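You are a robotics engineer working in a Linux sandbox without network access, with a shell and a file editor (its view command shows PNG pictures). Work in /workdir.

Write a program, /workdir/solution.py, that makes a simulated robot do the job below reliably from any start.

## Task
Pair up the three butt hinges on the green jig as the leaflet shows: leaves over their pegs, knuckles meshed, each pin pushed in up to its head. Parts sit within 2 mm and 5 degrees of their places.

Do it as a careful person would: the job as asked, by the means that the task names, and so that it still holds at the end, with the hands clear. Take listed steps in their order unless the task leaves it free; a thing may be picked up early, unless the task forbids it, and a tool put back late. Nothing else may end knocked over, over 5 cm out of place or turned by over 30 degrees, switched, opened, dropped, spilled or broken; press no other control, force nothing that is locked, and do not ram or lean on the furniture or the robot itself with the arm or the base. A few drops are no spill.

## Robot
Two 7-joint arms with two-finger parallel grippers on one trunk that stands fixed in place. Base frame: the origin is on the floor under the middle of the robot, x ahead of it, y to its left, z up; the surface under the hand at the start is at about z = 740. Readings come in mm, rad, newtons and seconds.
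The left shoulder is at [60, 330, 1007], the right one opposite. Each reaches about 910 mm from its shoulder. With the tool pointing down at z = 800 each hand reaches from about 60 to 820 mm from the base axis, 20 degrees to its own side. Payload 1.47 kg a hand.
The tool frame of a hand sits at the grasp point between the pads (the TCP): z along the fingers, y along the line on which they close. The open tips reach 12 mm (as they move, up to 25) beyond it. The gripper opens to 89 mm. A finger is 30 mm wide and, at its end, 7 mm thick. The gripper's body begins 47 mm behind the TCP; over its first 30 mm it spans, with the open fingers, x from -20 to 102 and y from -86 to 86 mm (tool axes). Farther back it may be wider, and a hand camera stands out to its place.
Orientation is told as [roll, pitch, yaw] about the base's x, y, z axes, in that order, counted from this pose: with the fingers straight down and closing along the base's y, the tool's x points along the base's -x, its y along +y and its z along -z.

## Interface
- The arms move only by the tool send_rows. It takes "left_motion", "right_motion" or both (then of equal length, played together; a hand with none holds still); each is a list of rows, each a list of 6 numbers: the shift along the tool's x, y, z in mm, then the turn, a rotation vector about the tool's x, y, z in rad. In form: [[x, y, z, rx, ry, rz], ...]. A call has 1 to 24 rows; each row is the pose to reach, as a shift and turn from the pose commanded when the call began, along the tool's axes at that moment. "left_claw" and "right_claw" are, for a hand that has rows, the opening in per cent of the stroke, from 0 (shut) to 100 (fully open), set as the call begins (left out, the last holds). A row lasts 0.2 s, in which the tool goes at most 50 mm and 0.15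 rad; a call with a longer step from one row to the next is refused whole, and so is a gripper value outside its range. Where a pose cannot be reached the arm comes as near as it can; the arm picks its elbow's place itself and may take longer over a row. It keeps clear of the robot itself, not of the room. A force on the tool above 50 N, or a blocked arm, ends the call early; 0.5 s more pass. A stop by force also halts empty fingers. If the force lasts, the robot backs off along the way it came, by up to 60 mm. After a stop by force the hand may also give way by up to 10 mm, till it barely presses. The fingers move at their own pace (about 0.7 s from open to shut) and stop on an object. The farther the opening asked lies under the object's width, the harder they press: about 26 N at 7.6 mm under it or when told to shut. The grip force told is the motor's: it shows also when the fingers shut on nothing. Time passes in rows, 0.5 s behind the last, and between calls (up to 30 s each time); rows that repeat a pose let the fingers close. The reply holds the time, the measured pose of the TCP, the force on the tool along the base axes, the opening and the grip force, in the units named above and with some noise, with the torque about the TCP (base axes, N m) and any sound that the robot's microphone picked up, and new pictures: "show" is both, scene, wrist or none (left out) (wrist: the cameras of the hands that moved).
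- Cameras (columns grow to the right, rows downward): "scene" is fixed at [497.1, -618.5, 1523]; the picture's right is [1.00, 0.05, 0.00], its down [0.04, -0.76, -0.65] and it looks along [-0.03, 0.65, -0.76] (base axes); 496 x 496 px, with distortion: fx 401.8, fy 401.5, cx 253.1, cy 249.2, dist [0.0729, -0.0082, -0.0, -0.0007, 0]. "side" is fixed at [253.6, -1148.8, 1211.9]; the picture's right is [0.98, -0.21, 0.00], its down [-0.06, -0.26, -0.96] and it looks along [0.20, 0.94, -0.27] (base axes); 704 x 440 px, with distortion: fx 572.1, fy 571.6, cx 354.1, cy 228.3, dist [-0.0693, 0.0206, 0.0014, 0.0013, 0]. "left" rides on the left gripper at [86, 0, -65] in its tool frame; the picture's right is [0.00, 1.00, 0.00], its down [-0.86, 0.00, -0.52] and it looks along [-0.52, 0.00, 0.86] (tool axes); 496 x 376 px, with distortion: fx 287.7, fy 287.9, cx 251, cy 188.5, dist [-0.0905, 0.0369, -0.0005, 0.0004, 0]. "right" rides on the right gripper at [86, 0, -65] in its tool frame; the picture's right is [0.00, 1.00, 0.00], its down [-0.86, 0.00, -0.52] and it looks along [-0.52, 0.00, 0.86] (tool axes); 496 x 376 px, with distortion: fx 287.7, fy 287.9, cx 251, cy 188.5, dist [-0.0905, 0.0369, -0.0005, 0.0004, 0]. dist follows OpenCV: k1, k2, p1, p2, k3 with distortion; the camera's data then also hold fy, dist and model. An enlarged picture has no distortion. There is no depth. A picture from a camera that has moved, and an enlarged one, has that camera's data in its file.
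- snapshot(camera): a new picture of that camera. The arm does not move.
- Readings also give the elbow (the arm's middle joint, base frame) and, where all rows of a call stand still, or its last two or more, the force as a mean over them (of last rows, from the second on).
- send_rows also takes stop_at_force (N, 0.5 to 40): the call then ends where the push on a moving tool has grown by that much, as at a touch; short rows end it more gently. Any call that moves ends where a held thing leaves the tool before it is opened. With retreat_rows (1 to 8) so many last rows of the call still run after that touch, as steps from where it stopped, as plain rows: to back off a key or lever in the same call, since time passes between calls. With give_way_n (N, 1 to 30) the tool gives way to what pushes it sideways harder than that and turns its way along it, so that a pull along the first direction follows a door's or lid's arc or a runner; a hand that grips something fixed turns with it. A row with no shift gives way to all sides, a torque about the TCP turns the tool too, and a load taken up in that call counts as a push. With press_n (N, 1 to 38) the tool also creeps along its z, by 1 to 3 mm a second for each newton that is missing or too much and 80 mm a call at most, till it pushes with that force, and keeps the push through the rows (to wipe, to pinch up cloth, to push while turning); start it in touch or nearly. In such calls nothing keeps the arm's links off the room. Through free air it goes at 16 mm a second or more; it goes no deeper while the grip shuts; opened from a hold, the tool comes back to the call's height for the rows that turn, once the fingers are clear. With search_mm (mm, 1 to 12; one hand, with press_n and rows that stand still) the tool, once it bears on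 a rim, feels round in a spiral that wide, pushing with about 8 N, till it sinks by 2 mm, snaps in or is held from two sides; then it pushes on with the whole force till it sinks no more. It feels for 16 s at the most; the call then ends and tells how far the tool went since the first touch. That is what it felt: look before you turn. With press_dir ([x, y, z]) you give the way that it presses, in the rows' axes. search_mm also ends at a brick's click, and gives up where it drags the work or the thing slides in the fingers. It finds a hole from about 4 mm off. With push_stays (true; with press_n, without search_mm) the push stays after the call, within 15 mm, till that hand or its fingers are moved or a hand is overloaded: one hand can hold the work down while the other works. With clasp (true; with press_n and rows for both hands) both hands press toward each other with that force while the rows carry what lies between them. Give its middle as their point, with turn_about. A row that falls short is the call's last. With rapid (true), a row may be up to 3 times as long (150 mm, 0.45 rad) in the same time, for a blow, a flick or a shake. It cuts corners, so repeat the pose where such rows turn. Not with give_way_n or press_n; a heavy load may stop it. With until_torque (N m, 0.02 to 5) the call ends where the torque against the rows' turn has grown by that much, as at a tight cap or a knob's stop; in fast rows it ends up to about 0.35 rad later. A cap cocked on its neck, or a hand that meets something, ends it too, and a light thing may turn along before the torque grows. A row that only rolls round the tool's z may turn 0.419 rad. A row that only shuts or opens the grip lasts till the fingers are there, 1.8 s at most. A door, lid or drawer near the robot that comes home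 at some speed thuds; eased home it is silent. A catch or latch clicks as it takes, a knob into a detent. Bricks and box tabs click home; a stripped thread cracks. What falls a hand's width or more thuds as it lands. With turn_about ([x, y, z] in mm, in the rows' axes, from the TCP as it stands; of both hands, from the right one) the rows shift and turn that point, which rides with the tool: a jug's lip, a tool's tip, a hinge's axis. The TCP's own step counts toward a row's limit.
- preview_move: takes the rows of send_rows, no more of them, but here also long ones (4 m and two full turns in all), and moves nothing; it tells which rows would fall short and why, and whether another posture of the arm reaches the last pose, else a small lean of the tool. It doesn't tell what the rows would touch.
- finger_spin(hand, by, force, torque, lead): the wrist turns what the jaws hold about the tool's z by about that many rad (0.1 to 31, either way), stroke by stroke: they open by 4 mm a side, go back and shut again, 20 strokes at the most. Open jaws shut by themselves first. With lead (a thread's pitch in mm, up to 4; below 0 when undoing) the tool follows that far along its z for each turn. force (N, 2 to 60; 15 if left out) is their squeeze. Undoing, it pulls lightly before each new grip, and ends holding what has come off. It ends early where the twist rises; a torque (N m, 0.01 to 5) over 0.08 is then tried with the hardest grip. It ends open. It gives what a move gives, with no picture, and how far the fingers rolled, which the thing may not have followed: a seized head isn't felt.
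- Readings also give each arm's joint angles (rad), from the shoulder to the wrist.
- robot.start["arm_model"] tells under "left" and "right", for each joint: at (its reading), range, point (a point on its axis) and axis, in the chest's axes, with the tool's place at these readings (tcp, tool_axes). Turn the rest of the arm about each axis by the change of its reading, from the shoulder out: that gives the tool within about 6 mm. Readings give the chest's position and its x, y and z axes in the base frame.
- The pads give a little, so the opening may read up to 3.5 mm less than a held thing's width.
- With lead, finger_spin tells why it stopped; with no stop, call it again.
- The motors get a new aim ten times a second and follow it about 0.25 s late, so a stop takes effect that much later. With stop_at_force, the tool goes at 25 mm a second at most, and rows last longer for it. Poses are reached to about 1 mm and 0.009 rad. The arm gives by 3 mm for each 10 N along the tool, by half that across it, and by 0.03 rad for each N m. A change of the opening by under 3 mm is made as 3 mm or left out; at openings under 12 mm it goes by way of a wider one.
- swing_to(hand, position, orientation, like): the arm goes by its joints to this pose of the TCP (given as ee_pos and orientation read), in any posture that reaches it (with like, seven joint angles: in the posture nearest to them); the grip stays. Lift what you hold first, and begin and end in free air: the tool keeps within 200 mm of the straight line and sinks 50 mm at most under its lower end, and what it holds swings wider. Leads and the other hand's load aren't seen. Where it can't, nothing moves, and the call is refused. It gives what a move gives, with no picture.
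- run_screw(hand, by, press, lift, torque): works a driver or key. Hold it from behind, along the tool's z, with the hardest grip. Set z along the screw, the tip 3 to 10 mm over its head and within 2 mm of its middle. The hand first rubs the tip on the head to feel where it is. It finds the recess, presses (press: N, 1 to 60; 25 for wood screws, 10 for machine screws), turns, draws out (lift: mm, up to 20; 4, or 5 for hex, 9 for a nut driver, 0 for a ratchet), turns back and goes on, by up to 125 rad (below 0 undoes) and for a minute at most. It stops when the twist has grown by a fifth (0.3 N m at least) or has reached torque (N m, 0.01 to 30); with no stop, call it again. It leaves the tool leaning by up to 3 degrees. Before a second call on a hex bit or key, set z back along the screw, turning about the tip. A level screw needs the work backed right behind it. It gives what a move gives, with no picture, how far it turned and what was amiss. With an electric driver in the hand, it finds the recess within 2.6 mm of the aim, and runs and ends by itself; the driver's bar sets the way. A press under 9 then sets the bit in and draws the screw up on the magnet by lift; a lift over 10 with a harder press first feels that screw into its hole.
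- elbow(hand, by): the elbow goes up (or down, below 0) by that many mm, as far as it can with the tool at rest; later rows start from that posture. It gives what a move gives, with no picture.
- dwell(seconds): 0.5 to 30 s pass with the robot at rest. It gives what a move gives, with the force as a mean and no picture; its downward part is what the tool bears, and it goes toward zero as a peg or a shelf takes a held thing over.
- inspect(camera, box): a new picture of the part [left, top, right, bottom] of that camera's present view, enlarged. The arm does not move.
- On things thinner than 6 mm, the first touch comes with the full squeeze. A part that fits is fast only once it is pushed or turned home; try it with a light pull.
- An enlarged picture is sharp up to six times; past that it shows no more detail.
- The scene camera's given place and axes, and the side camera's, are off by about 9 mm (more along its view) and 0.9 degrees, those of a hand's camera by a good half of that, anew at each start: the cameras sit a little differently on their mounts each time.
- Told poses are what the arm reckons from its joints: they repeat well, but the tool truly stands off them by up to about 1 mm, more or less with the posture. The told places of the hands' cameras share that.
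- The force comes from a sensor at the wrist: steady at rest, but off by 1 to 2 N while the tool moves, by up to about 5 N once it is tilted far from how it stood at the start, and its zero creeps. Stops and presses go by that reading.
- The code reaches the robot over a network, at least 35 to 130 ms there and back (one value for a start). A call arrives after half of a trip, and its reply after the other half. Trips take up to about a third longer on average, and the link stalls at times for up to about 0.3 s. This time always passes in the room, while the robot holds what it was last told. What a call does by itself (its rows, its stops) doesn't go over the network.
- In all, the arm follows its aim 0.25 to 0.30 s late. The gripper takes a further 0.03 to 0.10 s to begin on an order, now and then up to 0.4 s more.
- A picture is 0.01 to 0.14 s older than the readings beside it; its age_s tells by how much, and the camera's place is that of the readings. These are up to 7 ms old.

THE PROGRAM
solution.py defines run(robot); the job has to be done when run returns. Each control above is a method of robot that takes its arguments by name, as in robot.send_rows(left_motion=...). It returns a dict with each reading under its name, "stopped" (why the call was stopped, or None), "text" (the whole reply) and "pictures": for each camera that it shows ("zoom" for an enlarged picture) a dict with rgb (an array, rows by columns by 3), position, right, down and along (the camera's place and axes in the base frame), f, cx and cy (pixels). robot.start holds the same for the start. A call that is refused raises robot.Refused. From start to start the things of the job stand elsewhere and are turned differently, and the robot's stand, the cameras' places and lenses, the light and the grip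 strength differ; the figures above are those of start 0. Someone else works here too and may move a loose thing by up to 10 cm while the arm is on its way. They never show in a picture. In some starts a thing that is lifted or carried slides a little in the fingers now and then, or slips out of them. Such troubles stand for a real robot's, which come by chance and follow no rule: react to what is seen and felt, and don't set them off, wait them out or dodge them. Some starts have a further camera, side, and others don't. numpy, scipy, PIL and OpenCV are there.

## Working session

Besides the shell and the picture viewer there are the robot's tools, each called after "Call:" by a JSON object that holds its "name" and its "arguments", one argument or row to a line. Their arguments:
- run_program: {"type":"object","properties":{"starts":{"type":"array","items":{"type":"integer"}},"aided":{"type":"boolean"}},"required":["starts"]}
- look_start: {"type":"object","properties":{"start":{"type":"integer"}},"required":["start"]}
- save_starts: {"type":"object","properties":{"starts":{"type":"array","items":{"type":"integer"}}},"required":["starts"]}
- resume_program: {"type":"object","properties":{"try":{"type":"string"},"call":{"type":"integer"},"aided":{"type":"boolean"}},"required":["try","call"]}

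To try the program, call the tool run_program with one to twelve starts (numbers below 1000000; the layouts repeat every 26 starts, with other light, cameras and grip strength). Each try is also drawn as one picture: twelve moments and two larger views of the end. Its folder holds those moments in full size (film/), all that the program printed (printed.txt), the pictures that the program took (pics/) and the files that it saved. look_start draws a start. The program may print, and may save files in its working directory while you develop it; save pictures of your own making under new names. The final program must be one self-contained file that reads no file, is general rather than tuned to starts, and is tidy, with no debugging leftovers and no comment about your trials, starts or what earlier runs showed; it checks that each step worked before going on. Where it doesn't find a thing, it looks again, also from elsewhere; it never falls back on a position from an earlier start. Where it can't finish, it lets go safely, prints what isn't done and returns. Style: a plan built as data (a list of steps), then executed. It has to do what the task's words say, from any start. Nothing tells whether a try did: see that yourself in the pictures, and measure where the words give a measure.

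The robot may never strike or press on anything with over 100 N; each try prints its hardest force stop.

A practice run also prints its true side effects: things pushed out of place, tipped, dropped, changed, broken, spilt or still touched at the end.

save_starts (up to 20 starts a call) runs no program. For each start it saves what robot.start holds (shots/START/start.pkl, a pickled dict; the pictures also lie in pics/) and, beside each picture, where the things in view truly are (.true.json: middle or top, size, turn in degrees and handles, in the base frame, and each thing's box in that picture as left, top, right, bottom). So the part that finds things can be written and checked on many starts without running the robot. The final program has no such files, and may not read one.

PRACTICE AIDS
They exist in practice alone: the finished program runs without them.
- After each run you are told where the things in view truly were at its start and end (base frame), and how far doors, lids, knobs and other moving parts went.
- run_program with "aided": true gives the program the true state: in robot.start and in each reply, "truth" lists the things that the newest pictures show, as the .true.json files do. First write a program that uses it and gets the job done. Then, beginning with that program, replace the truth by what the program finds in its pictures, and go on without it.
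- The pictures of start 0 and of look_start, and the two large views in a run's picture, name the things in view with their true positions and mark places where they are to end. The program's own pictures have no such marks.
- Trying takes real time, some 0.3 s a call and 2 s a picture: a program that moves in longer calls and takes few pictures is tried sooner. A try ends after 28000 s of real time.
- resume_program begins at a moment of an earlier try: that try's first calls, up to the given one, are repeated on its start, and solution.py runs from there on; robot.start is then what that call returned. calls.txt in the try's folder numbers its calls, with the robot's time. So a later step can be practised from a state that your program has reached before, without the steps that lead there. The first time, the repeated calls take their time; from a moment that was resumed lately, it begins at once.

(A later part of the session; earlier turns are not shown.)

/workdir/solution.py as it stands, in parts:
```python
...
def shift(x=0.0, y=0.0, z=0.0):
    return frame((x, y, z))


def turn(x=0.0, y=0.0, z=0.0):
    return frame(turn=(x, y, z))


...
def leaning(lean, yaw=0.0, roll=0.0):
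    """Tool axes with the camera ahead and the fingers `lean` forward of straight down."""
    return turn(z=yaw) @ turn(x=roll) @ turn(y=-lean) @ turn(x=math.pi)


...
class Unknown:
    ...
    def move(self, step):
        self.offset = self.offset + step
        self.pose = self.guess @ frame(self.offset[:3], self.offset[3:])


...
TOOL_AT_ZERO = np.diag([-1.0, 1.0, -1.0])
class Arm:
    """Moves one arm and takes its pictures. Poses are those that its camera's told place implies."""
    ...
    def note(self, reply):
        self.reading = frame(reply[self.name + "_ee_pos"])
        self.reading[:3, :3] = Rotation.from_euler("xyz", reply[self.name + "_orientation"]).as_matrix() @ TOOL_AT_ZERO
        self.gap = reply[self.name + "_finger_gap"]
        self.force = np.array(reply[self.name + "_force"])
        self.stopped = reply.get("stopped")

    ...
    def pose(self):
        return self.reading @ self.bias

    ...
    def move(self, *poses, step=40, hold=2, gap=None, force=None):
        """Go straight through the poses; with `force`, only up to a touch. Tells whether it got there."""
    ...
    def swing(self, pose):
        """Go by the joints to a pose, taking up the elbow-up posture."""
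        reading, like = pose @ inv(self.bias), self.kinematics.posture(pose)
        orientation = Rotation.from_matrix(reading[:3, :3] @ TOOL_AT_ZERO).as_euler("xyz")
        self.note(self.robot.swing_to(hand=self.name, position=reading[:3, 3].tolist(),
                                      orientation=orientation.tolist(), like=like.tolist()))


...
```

View /workdir/v/a.png

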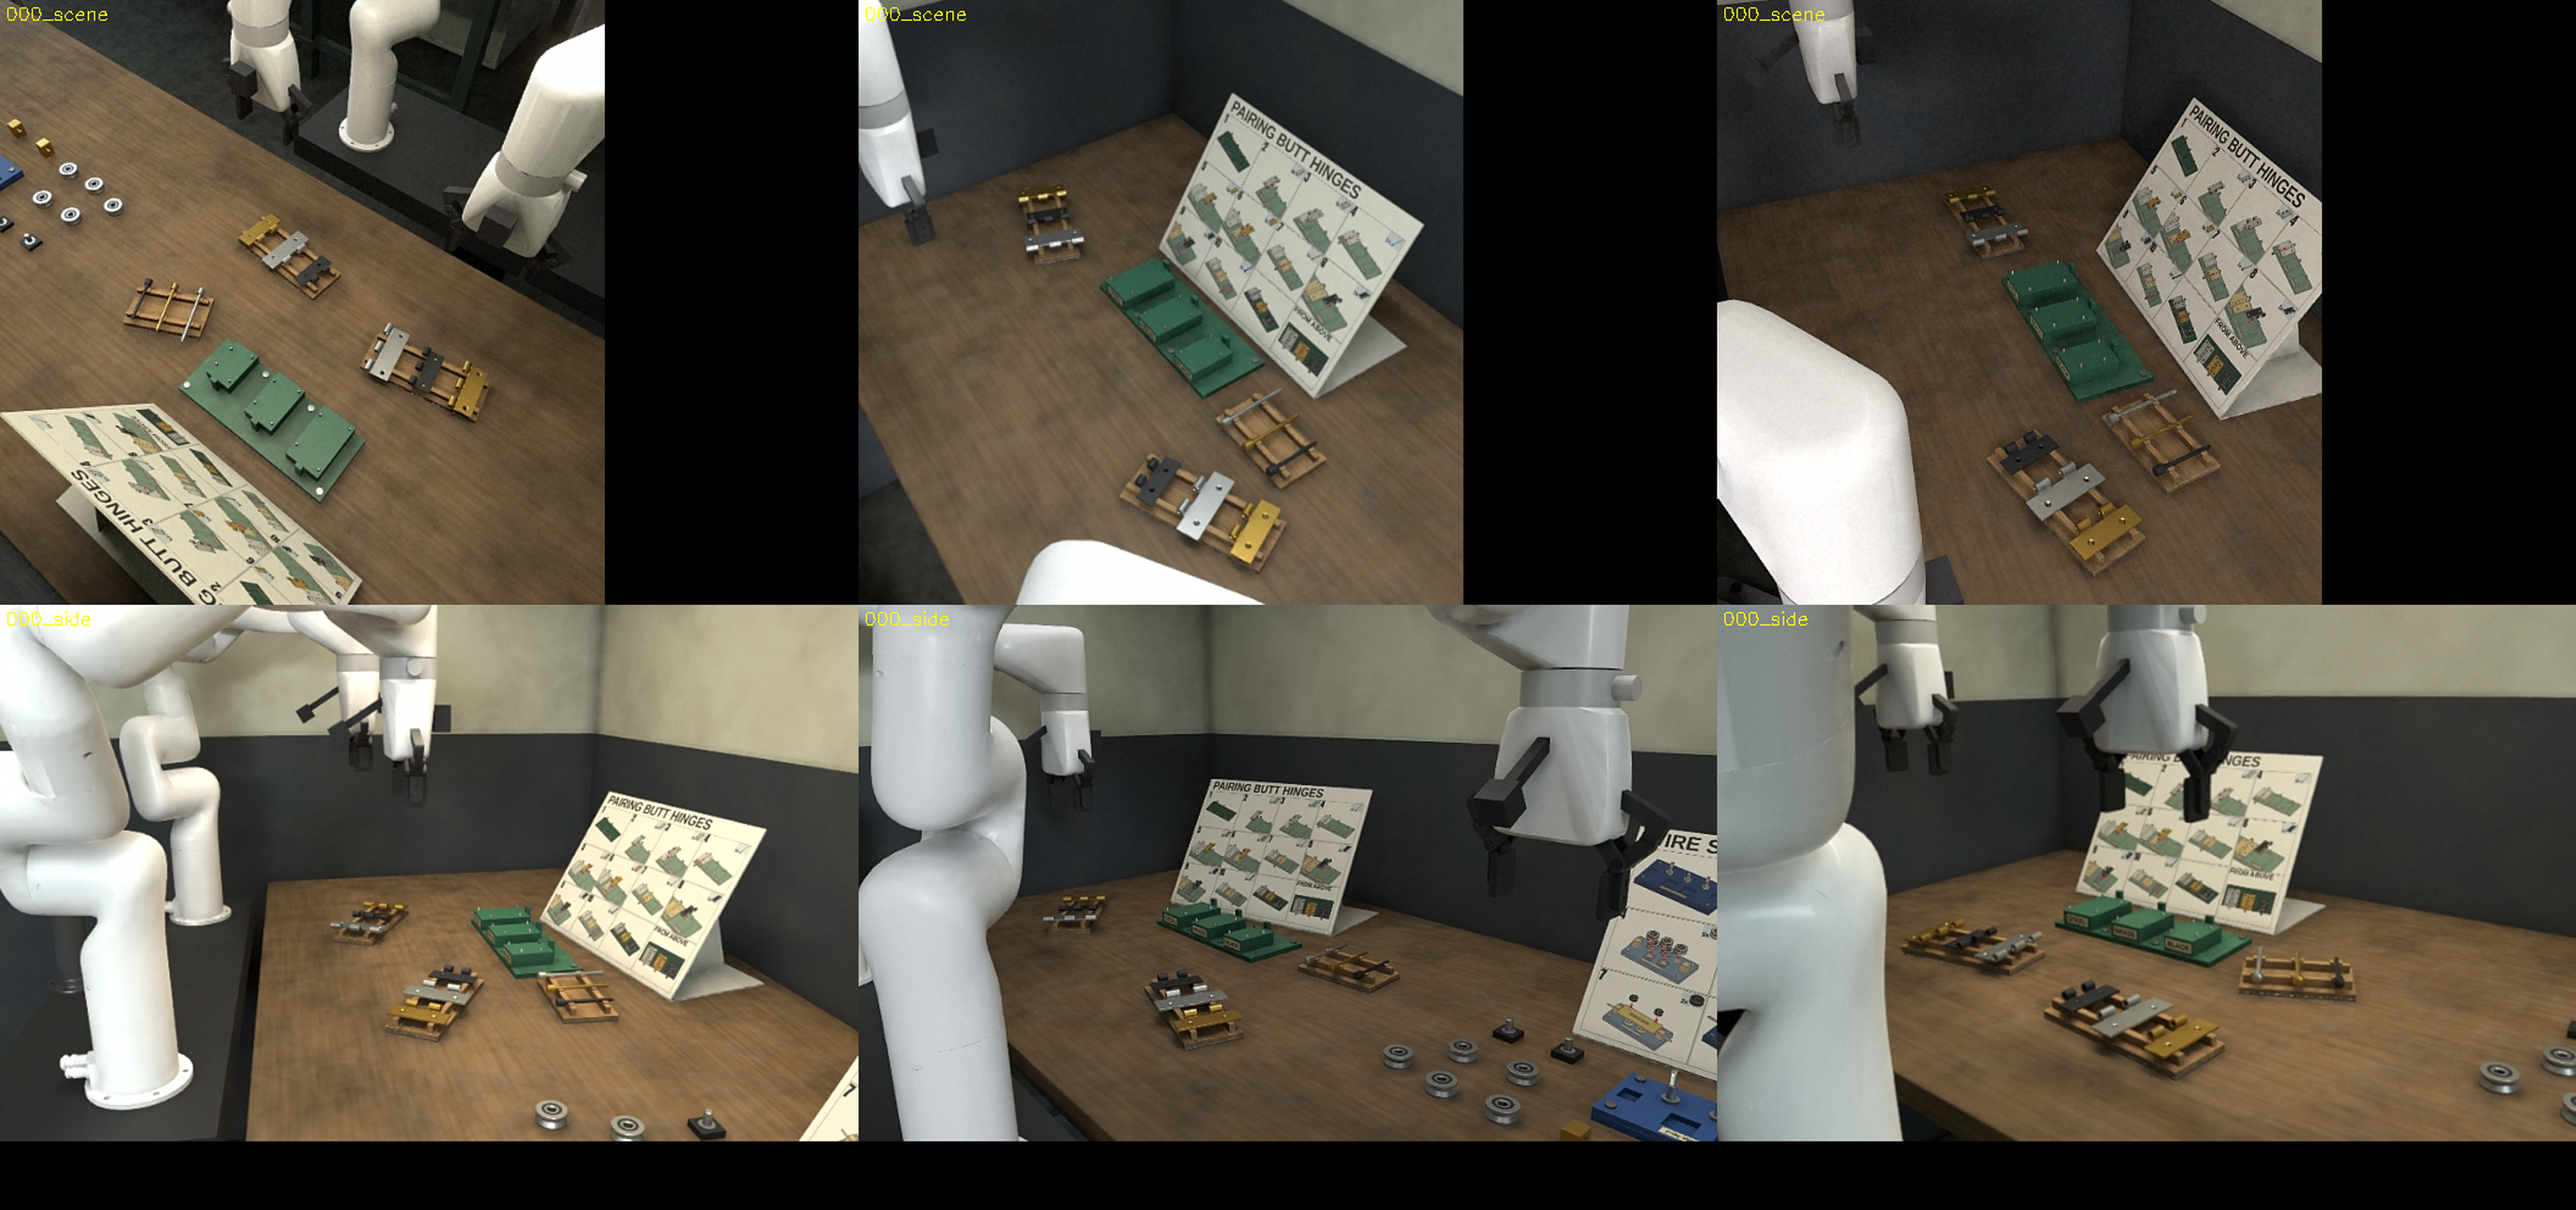

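```bash
cd /workdir && cat > src/x2.py <<'E'

def run(robot):
    import pickle
    np.set_printoptions(precision=2,suppress=True,linewidth=160)
    L,R=arms=[Arm(robot,'left',1),Arm(robot,'right',-1)]
    def st(tag):
        r=robot.dwell(seconds=.5); print(tag,L.pose[:3,3].round(),r['left_elbow'],np.array(r['left_joint angles']),(L.stopped or '')[:150]); return r
    for a in arms: a.swing(shift(520,a.side*230,1090)@leaning(.54))
    st('survey')
    for p in ((520,230,1000),(450,150,900),(450,150,830),(700,100,830),(700,100,900),(450,250,900),(450,250,830),(700,0,830)):
        L.move(shift(*p)@leaning(.45,0,-.14)); st('rows')
    r=robot.elbow(hand='left',by=100); L.note(r); st('elbow')
    out=[]
    L.swing(shift(450,60,900)@leaning(.45,-.6)); r=st('pose')
    for P in (shift(640,-400,1150)@turn(z=2.1)@leaning(2.05),shift(700,-250,1200)@turn(z=2.3)@leaning(2.1)):
        try:
            o=Rotation.from_matrix(P[:3,:3]@TOOL_AT_ZERO).as_euler('xyz')
            R.note(robot.swing_to(hand='right',position=P[:3,3].tolist(),orientation=o.tolist()))
            out.append((robot.snapshot(camera='right')['pictures']['right'],r['left_joint angles']))
        except robot.Refused as e: print(e)
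    out.append((robot.snapshot(camera='scene')['pictures']['scene'],r['left_joint angles']))
    L.swing(shift(650,100,850)@leaning(.45,-.37)); r=st('pose')
    out.append((robot.snapshot(camera='scene')['pictures']['scene'],r['left_joint angles']))
    pickle.dump((out,robot.start['arm_model']),open('o.pkl','wb'))
E
cat src/[a-e]_*.py src/x2.py > solution.py
```

```text
(no output)
```

Call:
{"name": "run_program", "arguments": {
  "starts": [4]
}}

```text
start 4: the program ran to its end; ended at 44 s after 29 calls; force stops 0; side effects: none; picture: runs/013_start4/film.png
truly, at the start (base frame, mm): steel three-knuckle leaf middle [518.0, 31.0, 768.0], turned 100.0 degrees; steel two-knuckle leaf middle [453.0, -242.0, 768.0], turned -96.0 degrees; steel button-head pin middle [672.0, -284.0, 765.0], turned -64.0 degrees; brass three-knuckle leaf middle [493.0, 173.0, 768.0], turned 100.0 degrees; brass two-knuckle leaf middle [446.0, -313.0, 768.0], turned -96.0 degrees; brass button-head pin middle [688.0, -332.0, 765.0], turned -64.0 degrees; black three-knuckle leaf middle [505.0, 102.0, 768.0], turned 100.0 degrees; black two-knuckle leaf middle [460.0, -170.0, 768.0], turned -96.0 degrees; black button-head pin middle [705.0, -379.0, 765.0], turned -64.0 degrees; parts board middle [453.0, -242.0, 751.0], turned -96.0 degrees; parts board middle [505.0, 102.0, 751.0], turned -80.0 degrees; pin cradle middle [686.0, -332.0, 752.0], turned -64.0 degrees; grooved roller middle [579.0, -600.0, 748.0], turned -90.0 degrees
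truly, at the end (base frame, mm): steel three-knuckle leaf middle [518.0, 31.0, 768.0], turned 100.0 degrees; steel two-knuckle leaf middle [453.0, -242.0, 768.0], turned -96.0 degrees; steel button-head pin middle [672.0, -284.0, 765.0], turned -64.0 degrees; brass three-knuckle leaf middle [493.0, 173.0, 768.0], turned 100.0 degrees; brass two-knuckle leaf middle [446.0, -313.0, 768.0], turned -96.0 degrees; brass button-head pin middle [688.0, -332.0, 765.0], turned -64.0 degrees; black three-knuckle leaf middle [505.0, 102.0, 768.0], turned 100.0 degrees; black two-knuckle leaf middle [460.0, -170.0, 768.0], turned -96.0 degrees; black button-head pin middle [705.0, -379.0, 765.0], turned -64.0 degrees; parts board middle [505.0, 102.0, 751.0], turned -80.0 degrees; leaflet middle [924.0, -13.0, 873.0], turned -90.0 degrees; parts board middle [453.0, -242.0, 751.0], turned -96.0 degrees; pin cradle middle [686.0, -332.0, 752.0], turned -64.0 degrees
survey [ 520.  230. 1090.] [-6.8, 344.0, 1297.1] [ 0.23 -0.41  0.03  2.29 -0.17  0.74  0.35] 
rows [ 520.  230. 1000.] [22.0, 345.0, 1302.0] [ 0.29 -0.31 -0.08  2.44  0.02  0.54  0.23] 
rows [450. 150. 900.] [30.9, 327.0, 1303.1] [ 0.25 -0.27  0.19  2.72 -0.11  0.22  0.59] 
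rows [450. 150. 830.] [107.0, 314.2, 1300.9] [-0.23 -0.01  0.52  2.68 -0.93  0.    1.26] 
rows [700. 100. 830.] [290.1, 344.0, 1195.9] [-0.19  0.73  0.61  1.71 -0.91  0.45  0.99] 
rows [700. 100. 900.] [265.9, 348.8, 1221.0] [-0.26  0.63  0.72  1.71 -0.77  0.56  0.88] 
rows [449. 249. 900.] [-13.0, 266.1, 1287.8] [-0.37 -0.45  0.68  2.77  0.83  0.36 -0.38] 
rows [450. 251. 830.] [80.1, 303.9, 1303.1] [-0.19 -0.1   0.6   2.76  1.16 -0.01 -0.71] 
rows [700.  -1. 829.] [288.0, 255.0, 1183.1] [ 0.26  0.77  0.28  1.53 -0.61  0.46  0.94] 
elbow [700.  -1. 829.] [288.0, 255.0, 1183.1] [ 0.26  0.77  0.28  1.53 -0.61  0.46  0.94] 
pose [450.  60. 900.] [75.9, 316.0, 1304.2] [ 0.54 -0.11  0.07  2.56  0.01  0.24 -0.01] 
it found no way there; nothing moved
it found no way there; nothing moved
pose [650. 100. 851.] [222.0, 265.1, 1248.0] [ 0.38  0.45 -0.01  1.98  0.01  0.27 -0.  ]
```

```bash
cd /workdir && cat mk.sh && ls src runs | head -100 && wc -l src/*.py && cat src/a_geometry.py src/b_arm.py
```

```text
#!/bin/bash
cd /workdir; cat src/[a-h]_*.py > core.py; cat core.py "$@" > solution.py
runs:
002_start3
003_start4
004_start0
005_start0
006_start0
007_start0
008_start0
008_start1
008_start2
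008_start3
008_start5
008_start8
009_start0
009_start3
010_start0
011_start0
012_start0
012_start1
012_start2
012_start4
013_start4

src:
a_geometry.py
b_arm.py
c_vision.py
d_search.py
dev_collect.py
e_motion.py
f_job.py
x1.py
x2.py
z_dev.py
  262 src/a_geometry.py
   50 src/b_arm.py
  111 src/c_vision.py
   64 src/d_search.py
   32 src/dev_collect.py
   75 src/e_motion.py
  278 src/f_job.py
   18 src/x1.py
   24 src/x2.py
   62 src/z_dev.py
  976 total
"""Pair up three butt hinges on the green jig.

The hand cameras find the jig and the parts by fitting edge models to their
pictures. Each part is picked up, measured in the fingers, brought to its
place and checked there. Lengths are in mm, angles in rad, forces in N.
"""
import math
from dataclasses import dataclass, field
from functools import lru_cache

import cv2
import numpy as np
from scipy.spatial import ConvexHull
from scipy.spatial.transform import Rotation

# ---------------------------------------------------------------- frames

inv = np.linalg.inv
norm = np.linalg.norm


def frame(position=(0, 0, 0), turn=(0, 0, 0)):
    """4 x 4 pose from a position and a rotation vector."""
    pose = np.eye(4)
    pose[:3, :3] = Rotation.from_rotvec(turn).as_matrix()
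    pose[:3, 3] = position
    return pose


def shift(x=0.0, y=0.0, z=0.0):
    return frame((x, y, z))


def turn(x=0.0, y=0.0, z=0.0):
    return frame(turn=(x, y, z))


def six(pose):
    """Position and rotation vector of a pose."""
    return np.r_[pose[:3, 3], Rotation.from_matrix(pose[:3, :3]).as_rotvec()]


def apply(pose, points):
    return np.asarray(points, float) @ pose[:3, :3].T + pose[:3, 3]


def heading(pose):
    return math.atan2(pose[1, 0], pose[0, 0])


def leaning(lean, yaw=0.0, roll=0.0):
    """Tool axes with the camera ahead and the fingers `lean` forward of straight down."""
    return turn(z=yaw) @ turn(x=roll) @ turn(y=-lean) @ turn(x=math.pi)


# ---------------------------------------------------------------- shapes

def block(xs, ys, zs):
    return np.array([(x, y, z) for x in xs for y in ys for z in zs], float)


def lathe(origin, axis, profile, sides=24):
    """Corners of a turned body; the profile lists (place along the axis, radius)."""
    angles = 2 * np.pi * np.arange(sides) / sides
    rings = [np.c_[np.full(sides, at), r * np.cos(angles), r * np.sin(angles)] for at, r in profile]
    return np.roll(np.vstack(rings), axis, axis=1) + origin


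class Solid:
    """A convex body."""

    def __init__(self, corners):
        self.corners = np.asarray(corners, float)
        self.hull = ConvexHull(self.corners)
        self.planes = np.unique(self.hull.equations.round(6), axis=0)
        self.middle = (self.corners.min(0) + self.corners.max(0)) / 2
        self.radius = norm(self.corners - self.middle, axis=1).max()

    def edges(self):
        """Each edge as its two ends and the normals of its two faces."""
        normals = self.hull.equations[:, :3]
        for i, neighbours in enumerate(self.hull.neighbors):
            for k, j in enumerate(neighbours):
                if j > i and normals[i] @ normals[j] < 0.9999:
                    a, b = self.corners[np.delete(self.hull.simplices[i], k)]
                    yield a, b, normals[i], normals[j]

    def hides(self, points, eye):
        """Which points the body hides from the eye."""
        rays, to_middle = eye - points, self.middle - points
        along = np.clip((rays * to_middle).sum(1) / (rays * rays).sum(1), 0, 1)
        near = norm(to_middle - along[:, None] * rays, axis=1) < self.radius
        depth = -0.12 - points[near] @ self.planes[:, :3].T - self.planes[:, 3]
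        rate = rays[near] @ self.planes[:, :3].T + 1e-9
        crossing = depth / rate
        hidden = np.zeros(len(points), bool)
        hidden[near] = (np.where(rate < 0, crossing, 0).max(1).clip(0)
                        < np.where(rate > 0, crossing, 1).min(1).clip(None, 1))
        return hidden

    def distance(self, points):
        """Lower bound of the points' distance from the body; negative inside."""
        return (points @ self.planes[:, :3].T + self.planes[:, 3]).max(1)


class Model:
    """Convex bodies and the sampled edges by which a picture shows them.

    `rims` are circles (middle, axis, side they face, radius); `bulk` are
    bodies that hide things but whose own edges are not looked for. The edges of
    a `glossy` model are sought in hue alone, since its highlights are false edges.
    """

    def __init__(self, bodies, rims=(), bulk=(), spacing=1.5, glossy=False):
        self.glossy = glossy
        self.solids = [Solid(corners) for corners in bodies]
        lines = [edge for solid in self.solids for edge in solid.edges()]
        self.solids += [Solid(corners) for corners in bulk]
        for middle, axis, side, radius in rims:
            circle, normal = lathe(middle, axis, [(0, radius)]), side * np.eye(3)[axis]
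            lines += [(a, b, normal, normal) for a, b in zip(circle, np.roll(circle, 1, 0))]
        rows = []
        for a, b, one, other in lines:
            length = norm(b - a)
            count = math.ceil(length / spacing)
            sharp = one is other or one @ other < 0.7
            rows += [np.r_[a + (b - a) * (i + 0.5) / count, (b - a) / length, one, other, sharp,
                           math.sqrt(length / count / spacing)] for i in range(count)]
        rows = np.array(rows)
        self.points, self.tangents, *self.normals = np.hsplit(rows[:, :12], 4)
        self.sharp, self.weights = rows[:, 12] > 0, rows[:, 13]
        self.corners = np.vstack([solid.corners for solid in self.solids])

    def hides(self, points, eye):
        return np.any([solid.hides(points, eye) for solid in self.solids], axis=0)

    def distance(self, points):
        return np.min([solid.distance(points) for solid in self.solids], axis=0)

    def outline(self, eye):
        """Indices of the edge samples that show from the eye."""
        one, other = (((eye - self.points) * normal).sum(1) > 0 for normal in self.normals)
        index = np.flatnonzero((one != other) | (self.sharp & one))
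        return index[~self.hides(self.points[index], eye)]


# ---------------------------------------------------------------- the things of the job

BENCH_Z = 740.0
RAIL_HEIGHT = 22.0      # the racks hold the parts so high above the bench
BLOCK_HEIGHT = 34.0     # the jig's blocks carry the leaves so high
PEG_HEIGHT = 6.6
PLATE = 3.0             # thickness of a leaf
KNUCKLE = 6.0           # radius of a knuckle, and the height of its bore
SHANK, HEAD, HEAD_LENGTH = 3.0, 6.5, 12.0


@dataclass(frozen=True)
class Hinge:
    """The jig's frame: on the bench under the front end of the middle hinge, x along the pins."""
    finish: str
    length: float
    width: float        # of a leaf, from the pin's axis to its outer edge
    station: float      # y of its axis on the jig

    def holes(self, side):
        """(x, y) of a leaf's screw holes, from the middle of the hinge."""
        x = self.length / 2 - (10 if side > 0 else 20)
        return [(end * x, side * (self.width - 13)) for end in (-1, 1)]

    def knuckles(self, side):
        """From and to where a leaf's knuckles run along the axis."""
        pitch, end = self.length / 5, self.length / 2
        return [(max(-end, (k - 0.5) * pitch + 0.5 - (k == -2)), min(end, (k + 0.5) * pitch - 0.5 + (k == 2)))
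                for k in ((-2, 0, 2) if side > 0 else (-1, 1))]


HINGES = (Hinge("steel", 100, 38, 98), Hinge("brass", 88, 35, 0), Hinge("black", 76, 32, -98))


@dataclass(frozen=True)
class Part:
    """A leaf (side +1: three knuckles, plate to the left; -1: two knuckles) or a pin (side 0).

    A leaf's frame lies under the middle of its knuckles' axis, a pin's on its axis under the head.
    """
    hinge: Hinge
    side: int

    def __str__(self):
        return f"{self.hinge.finish} {('pin', 'three-knuckle leaf', 'two-knuckle leaf')[self.side]}"

    @property
    def is_pin(self):
        return self.side == 0

    @property
    def seat(self):
        """Where the part belongs, in the jig's frame."""
        if self.is_pin:
            return shift(0, self.hinge.station, BLOCK_HEIGHT + KNUCKLE)
        return shift(self.hinge.length / 2, self.hinge.station, BLOCK_HEIGHT)

    @property
    @lru_cache(maxsize=None)
    def model(self):
        length, width, side = self.hinge.length, self.hinge.width, self.side
        if self.is_pin:
            return Model([lathe((0, 0, 0), 0, [(-HEAD_LENGTH, 1.5), (-11.6, 4), (-10.5, HEAD), (-0.3, HEAD), (0, 6)]),
                          lathe((0, 0, 0), 0, [(-1, SHANK), (length - 3.7, SHANK), (length, 1.4)])],
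                         glossy=self.hinge.finish != "black")
        spans = self.hinge.knuckles(side)
        plate = block((-length / 2, length / 2), (7 * side, width * side), (0, PLATE))
        knuckles = [lathe((0, 0, KNUCKLE), 0, [(a, KNUCKLE), (b, KNUCKLE)]) for a, b in spans]
        rims = [((x, y, PLATE), 2, 1, 4.1) for x, y in self.hinge.holes(side)]
        rims += [((x, y, 0), 2, -1, 2.7) for x, y in self.hinge.holes(side)]
        tabs = [block(span, (2 * side, 8 * side), (0, PLATE)) for span in spans]
        return Model([plate] + knuckles, rims, tabs)


def jig_model():
    bodies = [block((0.2, 119.4), (-149.5, 149.5), (0, 10.1))]
    for hinge in HINGES:
        y, half, end = hinge.station, hinge.width - 7.1, hinge.length
        bodies.append(block((1.05, end - 0.15), (y - half, y + half), (10.1, BLOCK_HEIGHT)))
        bodies.append(block((end + 1.15, end + 8.9), (y - 5.9, y + 5.9), (10.1, 45.9)))
        bodies += [lathe((end / 2 + x, y + across, BLOCK_HEIGHT), 2,
                         [(0, 2.35), (2.4, 2.35), (PEG_HEIGHT, 0.86)], 16)
                   for x, across in hinge.holes(1) + hinge.holes(-1)]
    return Model(bodies, spacing=2.5)


JIG = jig_model()

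# ---------------------------------------------------------------- the hand

STROKE = 88.9
CAMERA = shift(86.3, 0, -64.7) @ turn(y=-0.543) @ turn(z=math.pi / 2)


def fingertip(gap):
    """How far the fingers reach beyond the TCP; they swing on links of 55 mm."""
    return math.sqrt(55 ** 2 - (gap / 2 - 9) ** 2) - 30.5


def slab(half_width, ys, top, tip, corner):
    """A finger's plate with a rounded end."""
    arc = [(half_width - corner * (1 - math.cos(a)), tip - corner * (1 - math.sin(a)))
           for a in np.linspace(0, math.pi / 2, 6)]
    return np.array([(s * x, y, z) for x, z in arc + [(half_width, top)] for s in (1, -1) for y in ys])


@lru_cache(maxsize=64)
def hand_model(gap):
    """The fingers and their links in the tool's frame."""
    tip, y = fingertip(gap), gap / 2
    finger = [slab(15, (y, y + 2), tip - 40, tip - 1, 2.5), slab(16, (y + 2, y + 7), tip - 42, tip, 3)]
    bulk = [slab(9, (y + 7, y + 15), tip - 42, tip - 5, 7),
            np.vstack([block((-13, 13), (y + 1, y + 21), (tip - 37, tip - 50)), block((-13, 13), (y, y + 45), (tip - 65,))])]
    mirror = np.array([1, -1, 1])
    return Model(finger + [body * mirror for body in finger], bulk=bulk + [body * mirror for body in bulk], spacing=1.0)

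# ---------------------------------------------------------------- the arm's kinematics

class Kinematics:
    """One arm as a chain of joint axes, used to choose postures with the elbow up."""

    def __init__(self, model, chest):
        self.at = np.array(model["at"])
        self.limits = np.array(model["range"]).T
        self.axes = np.array(model["axis"])
        self.points = np.array(model["point"]) + chest
        self.tool = frame(np.array(model["tcp"]) + chest)
        self.tool[:3, :3] = Rotation.from_matrix(np.array(model["tool_axes"]).T).as_matrix()
        self.shoulder = self.points[0]

    def forward(self, angles):
        """The tool's pose, and a point and the axis of each joint."""
        pose, points, axes = np.eye(4), [], []
        for point, axis, rotation in zip(self.points, self.axes,
                                         Rotation.from_rotvec(self.axes * (angles - self.at)[:, None]).as_matrix()):
            points.append(apply(pose, point))
            axes.append(pose[:3, :3] @ axis)
            step = np.eye(4)
            step[:3, :3], step[:3, 3] = rotation, point - rotation @ point
            pose = pose @ step
        return pose @ self.tool, np.array(points), np.array(axes)

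    def stretch(self, pose):
        """Distance from the shoulder to the wrist with the tool at this pose."""
        x, y, z = apply(inv(pose), self.shoulder)
        return math.hypot(math.hypot(x, y) - WRIST_OFFSET, z + WRIST_TO_TCP)

    def posture(self, pose):
        """Joint angles for the pose with the elbow up and the wrist unflipped, or None."""
        x, y = pose[:2, 3] - self.shoulder[:2]
        bearing = math.atan2(y, x) * self.axes[0, 2]
        angles = np.array([bearing, 0.2, 0, 2.0, 0, 0.8, bearing - heading(pose) * self.axes[0, 2]])
        ease = np.array([0, 0, 1.0, 0, 0.3, 0, 0])
        for _ in range(80):
            now, points, axes = self.forward(angles)
            error = np.r_[(pose[:3, 3] - now[:3, 3]) / 300, six(pose @ inv(now))[3:]]
            jacobian = np.vstack([np.cross(axes, now[:3, 3] - points).T / 300, axes.T])
            step = np.linalg.lstsq(np.vstack([300 * jacobian, np.diag(ease), np.eye(7)]),
                                   np.r_[300 * error, -ease * angles, np.zeros(7)], rcond=None)[0]
            angles = np.clip(angles + step * min(1, 0.3 / norm(step)), self.limits[0] + 0.1, self.limits[1] - 0.1)
            if norm(step) < 2e-3:
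                break
        return angles if norm(error) < 3e-3 else None


WRIST_OFFSET, WRIST_TO_TCP = 76.0, 247.0
```

```bash
cd /workdir && cat src/c_vision.py src/d_search.py
```

```text
# ---------------------------------------------------------------- fitting models to pictures

class View:
    """A hand camera's picture, freed of distortion."""

    def __init__(self, picture, gap):
        self.gap = round(gap * 4) / 4
        self.told = frame(picture["position"])
        self.told[:3, :3] = Rotation.from_matrix(np.c_[picture["right"], picture["down"], picture["along"]]).as_matrix()
        self.lens = np.array([[picture["f"], 0, picture["cx"]], [0, picture.get("fy", picture["f"]), picture["cy"]], [0, 0, 1]])
        self.size = picture["rgb"].shape[1::-1]
        maps = cv2.initUndistortRectifyMap(self.lens, np.array(picture.get("dist", np.zeros(5))), None,
                                           self.lens, self.size, cv2.CV_32FC1)
        image = cv2.remap(picture["rgb"].astype(np.float32), *maps, cv2.INTER_CUBIC, borderMode=cv2.BORDER_REPLICATE)
        self.image = cv2.GaussianBlur(image.clip(0, 255), (0, 0), 0.7)
        logs = 100 * np.log(self.image + 40)
        self.hues = logs - logs.mean(2, keepdims=True)

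    def pixels(self, points):
        """Where points given in the camera's frame appear."""
        rays = points @ self.lens.T
        return rays[:, :2] / rays[:, 2:].clip(1, None)

    def contains(self, pixels, margin=3):
        return ((pixels > margin) & (pixels < np.array(self.size) - 1 - margin)).all(1)

    def edges_near(self, pixels, normals, radius, glossy):
        """Offset along each normal to the likeliest edge, and that edge's contrast over the grain."""
        image = self.hues if glossy else self.image
        grain = 0.3 + np.median(norm(image[1::8] - image[:-1:8], axis=2))
        steps = np.arange(-radius - 1, radius + 1.1, 0.5)
        line = pixels[:, None] + steps[:, None] * normals[:, None]
        along = normals[:, None, ::-1] * (-1, 1)
        profile = np.mean([cv2.remap(image, (line + k * along).astype(np.float32), None, cv2.INTER_LINEAR,
                                     borderMode=cv2.BORDER_REPLICATE) for k in (-1.5, 0, 1.5)], axis=0)
        slope = norm(profile[:, 2:] - profile[:, :-2], axis=2)
        before, here, after, steps = slope[:, :-2], slope[:, 1:-1], slope[:, 2:], steps[2:-2]
        peaks = here * ((here > before) & (here >= after))
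        best = np.arange(len(pixels)), (np.sqrt(peaks) * np.exp(-0.8 * (steps / radius) ** 2)).argmax(1)
        fine = (before - after)[best] / np.minimum((before - 2 * here + after)[best], -1e-6)
        return steps[best[1]] + 0.25 * fine.clip(-1, 1), peaks[best] / grain


class Unknown:
    """A pose to be fitted: a first guess, and how far off it may be along and about its axes."""

    def __init__(self, guess, shifts, turns):
        self.guess, self.offset = guess, np.zeros(6)
        self.spread = np.r_[np.broadcast_to(shifts, 3), np.broadcast_to(turns, 3)]
        self.pose = guess

    def move(self, step):
        self.offset = self.offset + step
        self.pose = self.guess @ frame(self.offset[:3], self.offset[3:])


@dataclass
class Sighting:
    """A model in a picture; `place()` gives its pose in the camera's frame."""
    view: View
    model: Model
    place: callable
    sought: bool = True     # otherwise it only hides what lies behind it
    support: float = 0.0    # share of its edges that the picture bears out
    shown: float = 0.0      # share of its edges that are in view

    def measure(self, others, radius):
        """Edge samples in view: points, their normals in the picture, offsets found, weights."""
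        pose = self.place()
        index = outline = self.model.outline(inv(pose)[:3, 3])
        index = index[self.view.contains(self.view.pixels(apply(pose, self.model.points[index])))]
        for other in others:
            if other is not self and other.view is self.view:
                to_other = inv(other.place())
                index = index[~other.model.hides(apply(to_other @ pose, self.model.points[index]), to_other[:3, 3])]
        self.shown, self.support = len(index) / len(outline), 0.0
        if len(index) < 8:
            return None
        points = self.model.points[index]
        pixels = self.view.pixels(apply(pose, points))
        along = self.view.pixels(apply(pose, points + 0.01 * self.model.tangents[index])) - pixels
        length = norm(along, axis=1)
        normals = along[:, ::-1] * (-1, 1) / length[:, None]
        offsets, contrast = self.view.edges_near(pixels, normals, radius, self.model.glossy)
        weights = self.model.weights[index] ** 2 * np.minimum(length / length.mean(), 1)
        self.support = np.average((abs(offsets) < 0.9) & (contrast > 1.5), weights=weights)
        return points, normals, offsets, weights * (contrast / 5).clip(0, 1) ** 2 / (1 + (3 * offsets / radius) ** 2) ** 2


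def fit(sightings, unknowns, radii=(8, 6, 4, 3, 2, 2)):
    """Move the unknowns until the models' edges lie on those of the pictures."""
    spread = np.concatenate([unknown.spread for unknown in unknowns])
    for radius in radii:
        matrix = np.eye(len(spread))
        vector = -np.concatenate([unknown.offset for unknown in unknowns]) / spread
        for sighting in sightings:
            if not sighting.sought or not (samples := sighting.measure(sightings, radius)):
                continue
            points, normals, offsets, weights = samples
            pixels, columns = sighting.view.pixels(apply(sighting.place(), points)), []
            for unknown in unknowns:
                for nudge in np.diag(unknown.spread / 1000):
                    unknown.move(nudge)
                    columns.append(1000 * ((sighting.view.pixels(apply(sighting.place(), points)) - pixels) * normals).sum(1))
                    unknown.move(-nudge)
            jacobian = np.array(columns)
            matrix += (jacobian * weights) @ jacobian.T
            vector += (jacobian * weights) @ offsets
        for unknown, step in zip(unknowns, (np.linalg.solve(matrix, vector) * spread).reshape(-1, 6)):
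            unknown.move(step)


# ---------------------------------------------------------------- finding things by their colour

UNSEEN = 0.3            # the tint taken for places that a picture does not show


def ramp(values, low, high):
    return np.clip((values - low) / (high - low), 0, 1)


def silhouette(shape, outlines):
    """Mask of the convex hulls of some sets of pixels."""
    mask = np.zeros(shape, np.uint8)
    for pixels in outlines:
        cv2.fillConvexPoly(mask, cv2.convexHull((16 * pixels).astype(np.int32)), 255, cv2.LINE_AA, 4)
    return mask.astype(np.float32) / 255


def tints(view, wood, mount):
    """For each finish and for the jig's green, how much each pixel looks like it."""
    red, green, blue = np.moveaxis(np.log(view.image + 10) - wood, 2, 0)
    hand = [view.pixels(apply(inv(mount), solid.corners)) for solid in hand_model(view.gap).solids]
    free = 1 - cv2.dilate(silhouette(red.shape, hand), np.ones((7, 7)))
    yellow, pale = 2 * green - red - blue, blue - red
    plain = ramp(yellow, 0.25, 0.1)
    grey, glare = plain * ramp(pale, 0.1, 0.28), 0.7 * ramp(view.image[..., 1], 215, 245)
    maps = {"green": ramp(green - red, 0.3, 0.45),
            "steel": np.maximum(grey * ramp(green, -0.9, 0.1), glare),
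            "brass": np.maximum(ramp(yellow, 0.1, 0.28) * ramp(pale, 0.25, 0.05), glare),
            "black": np.maximum(grey * ramp(green, 0.6, -0.1), plain * ramp(pale, -0.08, 0.12) * ramp(green, -0.1, -0.35))}
    return {name: (values * free + UNSEEN * (1 - free)).astype(np.float32) for name, values in maps.items()}


def wood_colour(view):
    """Log colour of the bench, which fills most of a picture taken from high up."""
    return np.median(np.log(view.image + 10).reshape(-1, 3), axis=0)


def matches(view, camera, tint, model, height, lift, yaws, count=3):
    """Best (score, pose) of a level model with its origin at a height, judged `lift` above that."""
    step = max(1.0, (camera[2, 3] - height) / view.lens[0, 0])
    centre = camera[:3, 3] + camera[:3, 2] * (height - camera[2, 3]) / camera[2, 2]
    origin = centre[:2] - 280 * step
    to_picture = view.lens @ inv(camera)[:3] @ np.array([[step, 0, origin[0]], [0, step, origin[1]],
                                                          [0, 0, height + lift], [0, 0, 1]])
    plan = cv2.warpPerspective(tint, to_picture, (560, 560), flags=cv2.INTER_LINEAR | cv2.WARP_INVERSE_MAP,
                               borderValue=UNSEEN)
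    middle = (model.corners.min(0) + model.corners.max(0)) / 2 * (1, 1, 0)
    half = int(norm((model.corners - middle)[:, :2], axis=1).max() / step) + 6
    scores = []
    for yaw in yaws:
        inside = silhouette((2 * half + 1,) * 2, [apply(turn(z=yaw), solid.corners - middle)[:, :2] / step + half
                                                  for solid in model.solids])
        around = cv2.dilate(inside, np.ones((9, 9))) - inside
        scores.append(cv2.filter2D(plan, -1, inside / inside.sum() - 1.5 * around / around.sum()))
    scores, found = np.array(scores), []
    best = scores.max(0)
    for _ in range(count):
        _, score, _, (u, v) = cv2.minMaxLoc(best)
        found.append((score, shift(*origin + step * np.array([u, v]), height) @ turn(z=yaws[scores[:, v, u].argmax()])
                      @ shift(*-middle)))
        cv2.circle(best, (u, v), int(25 / step), 0, -1)
    return found
```

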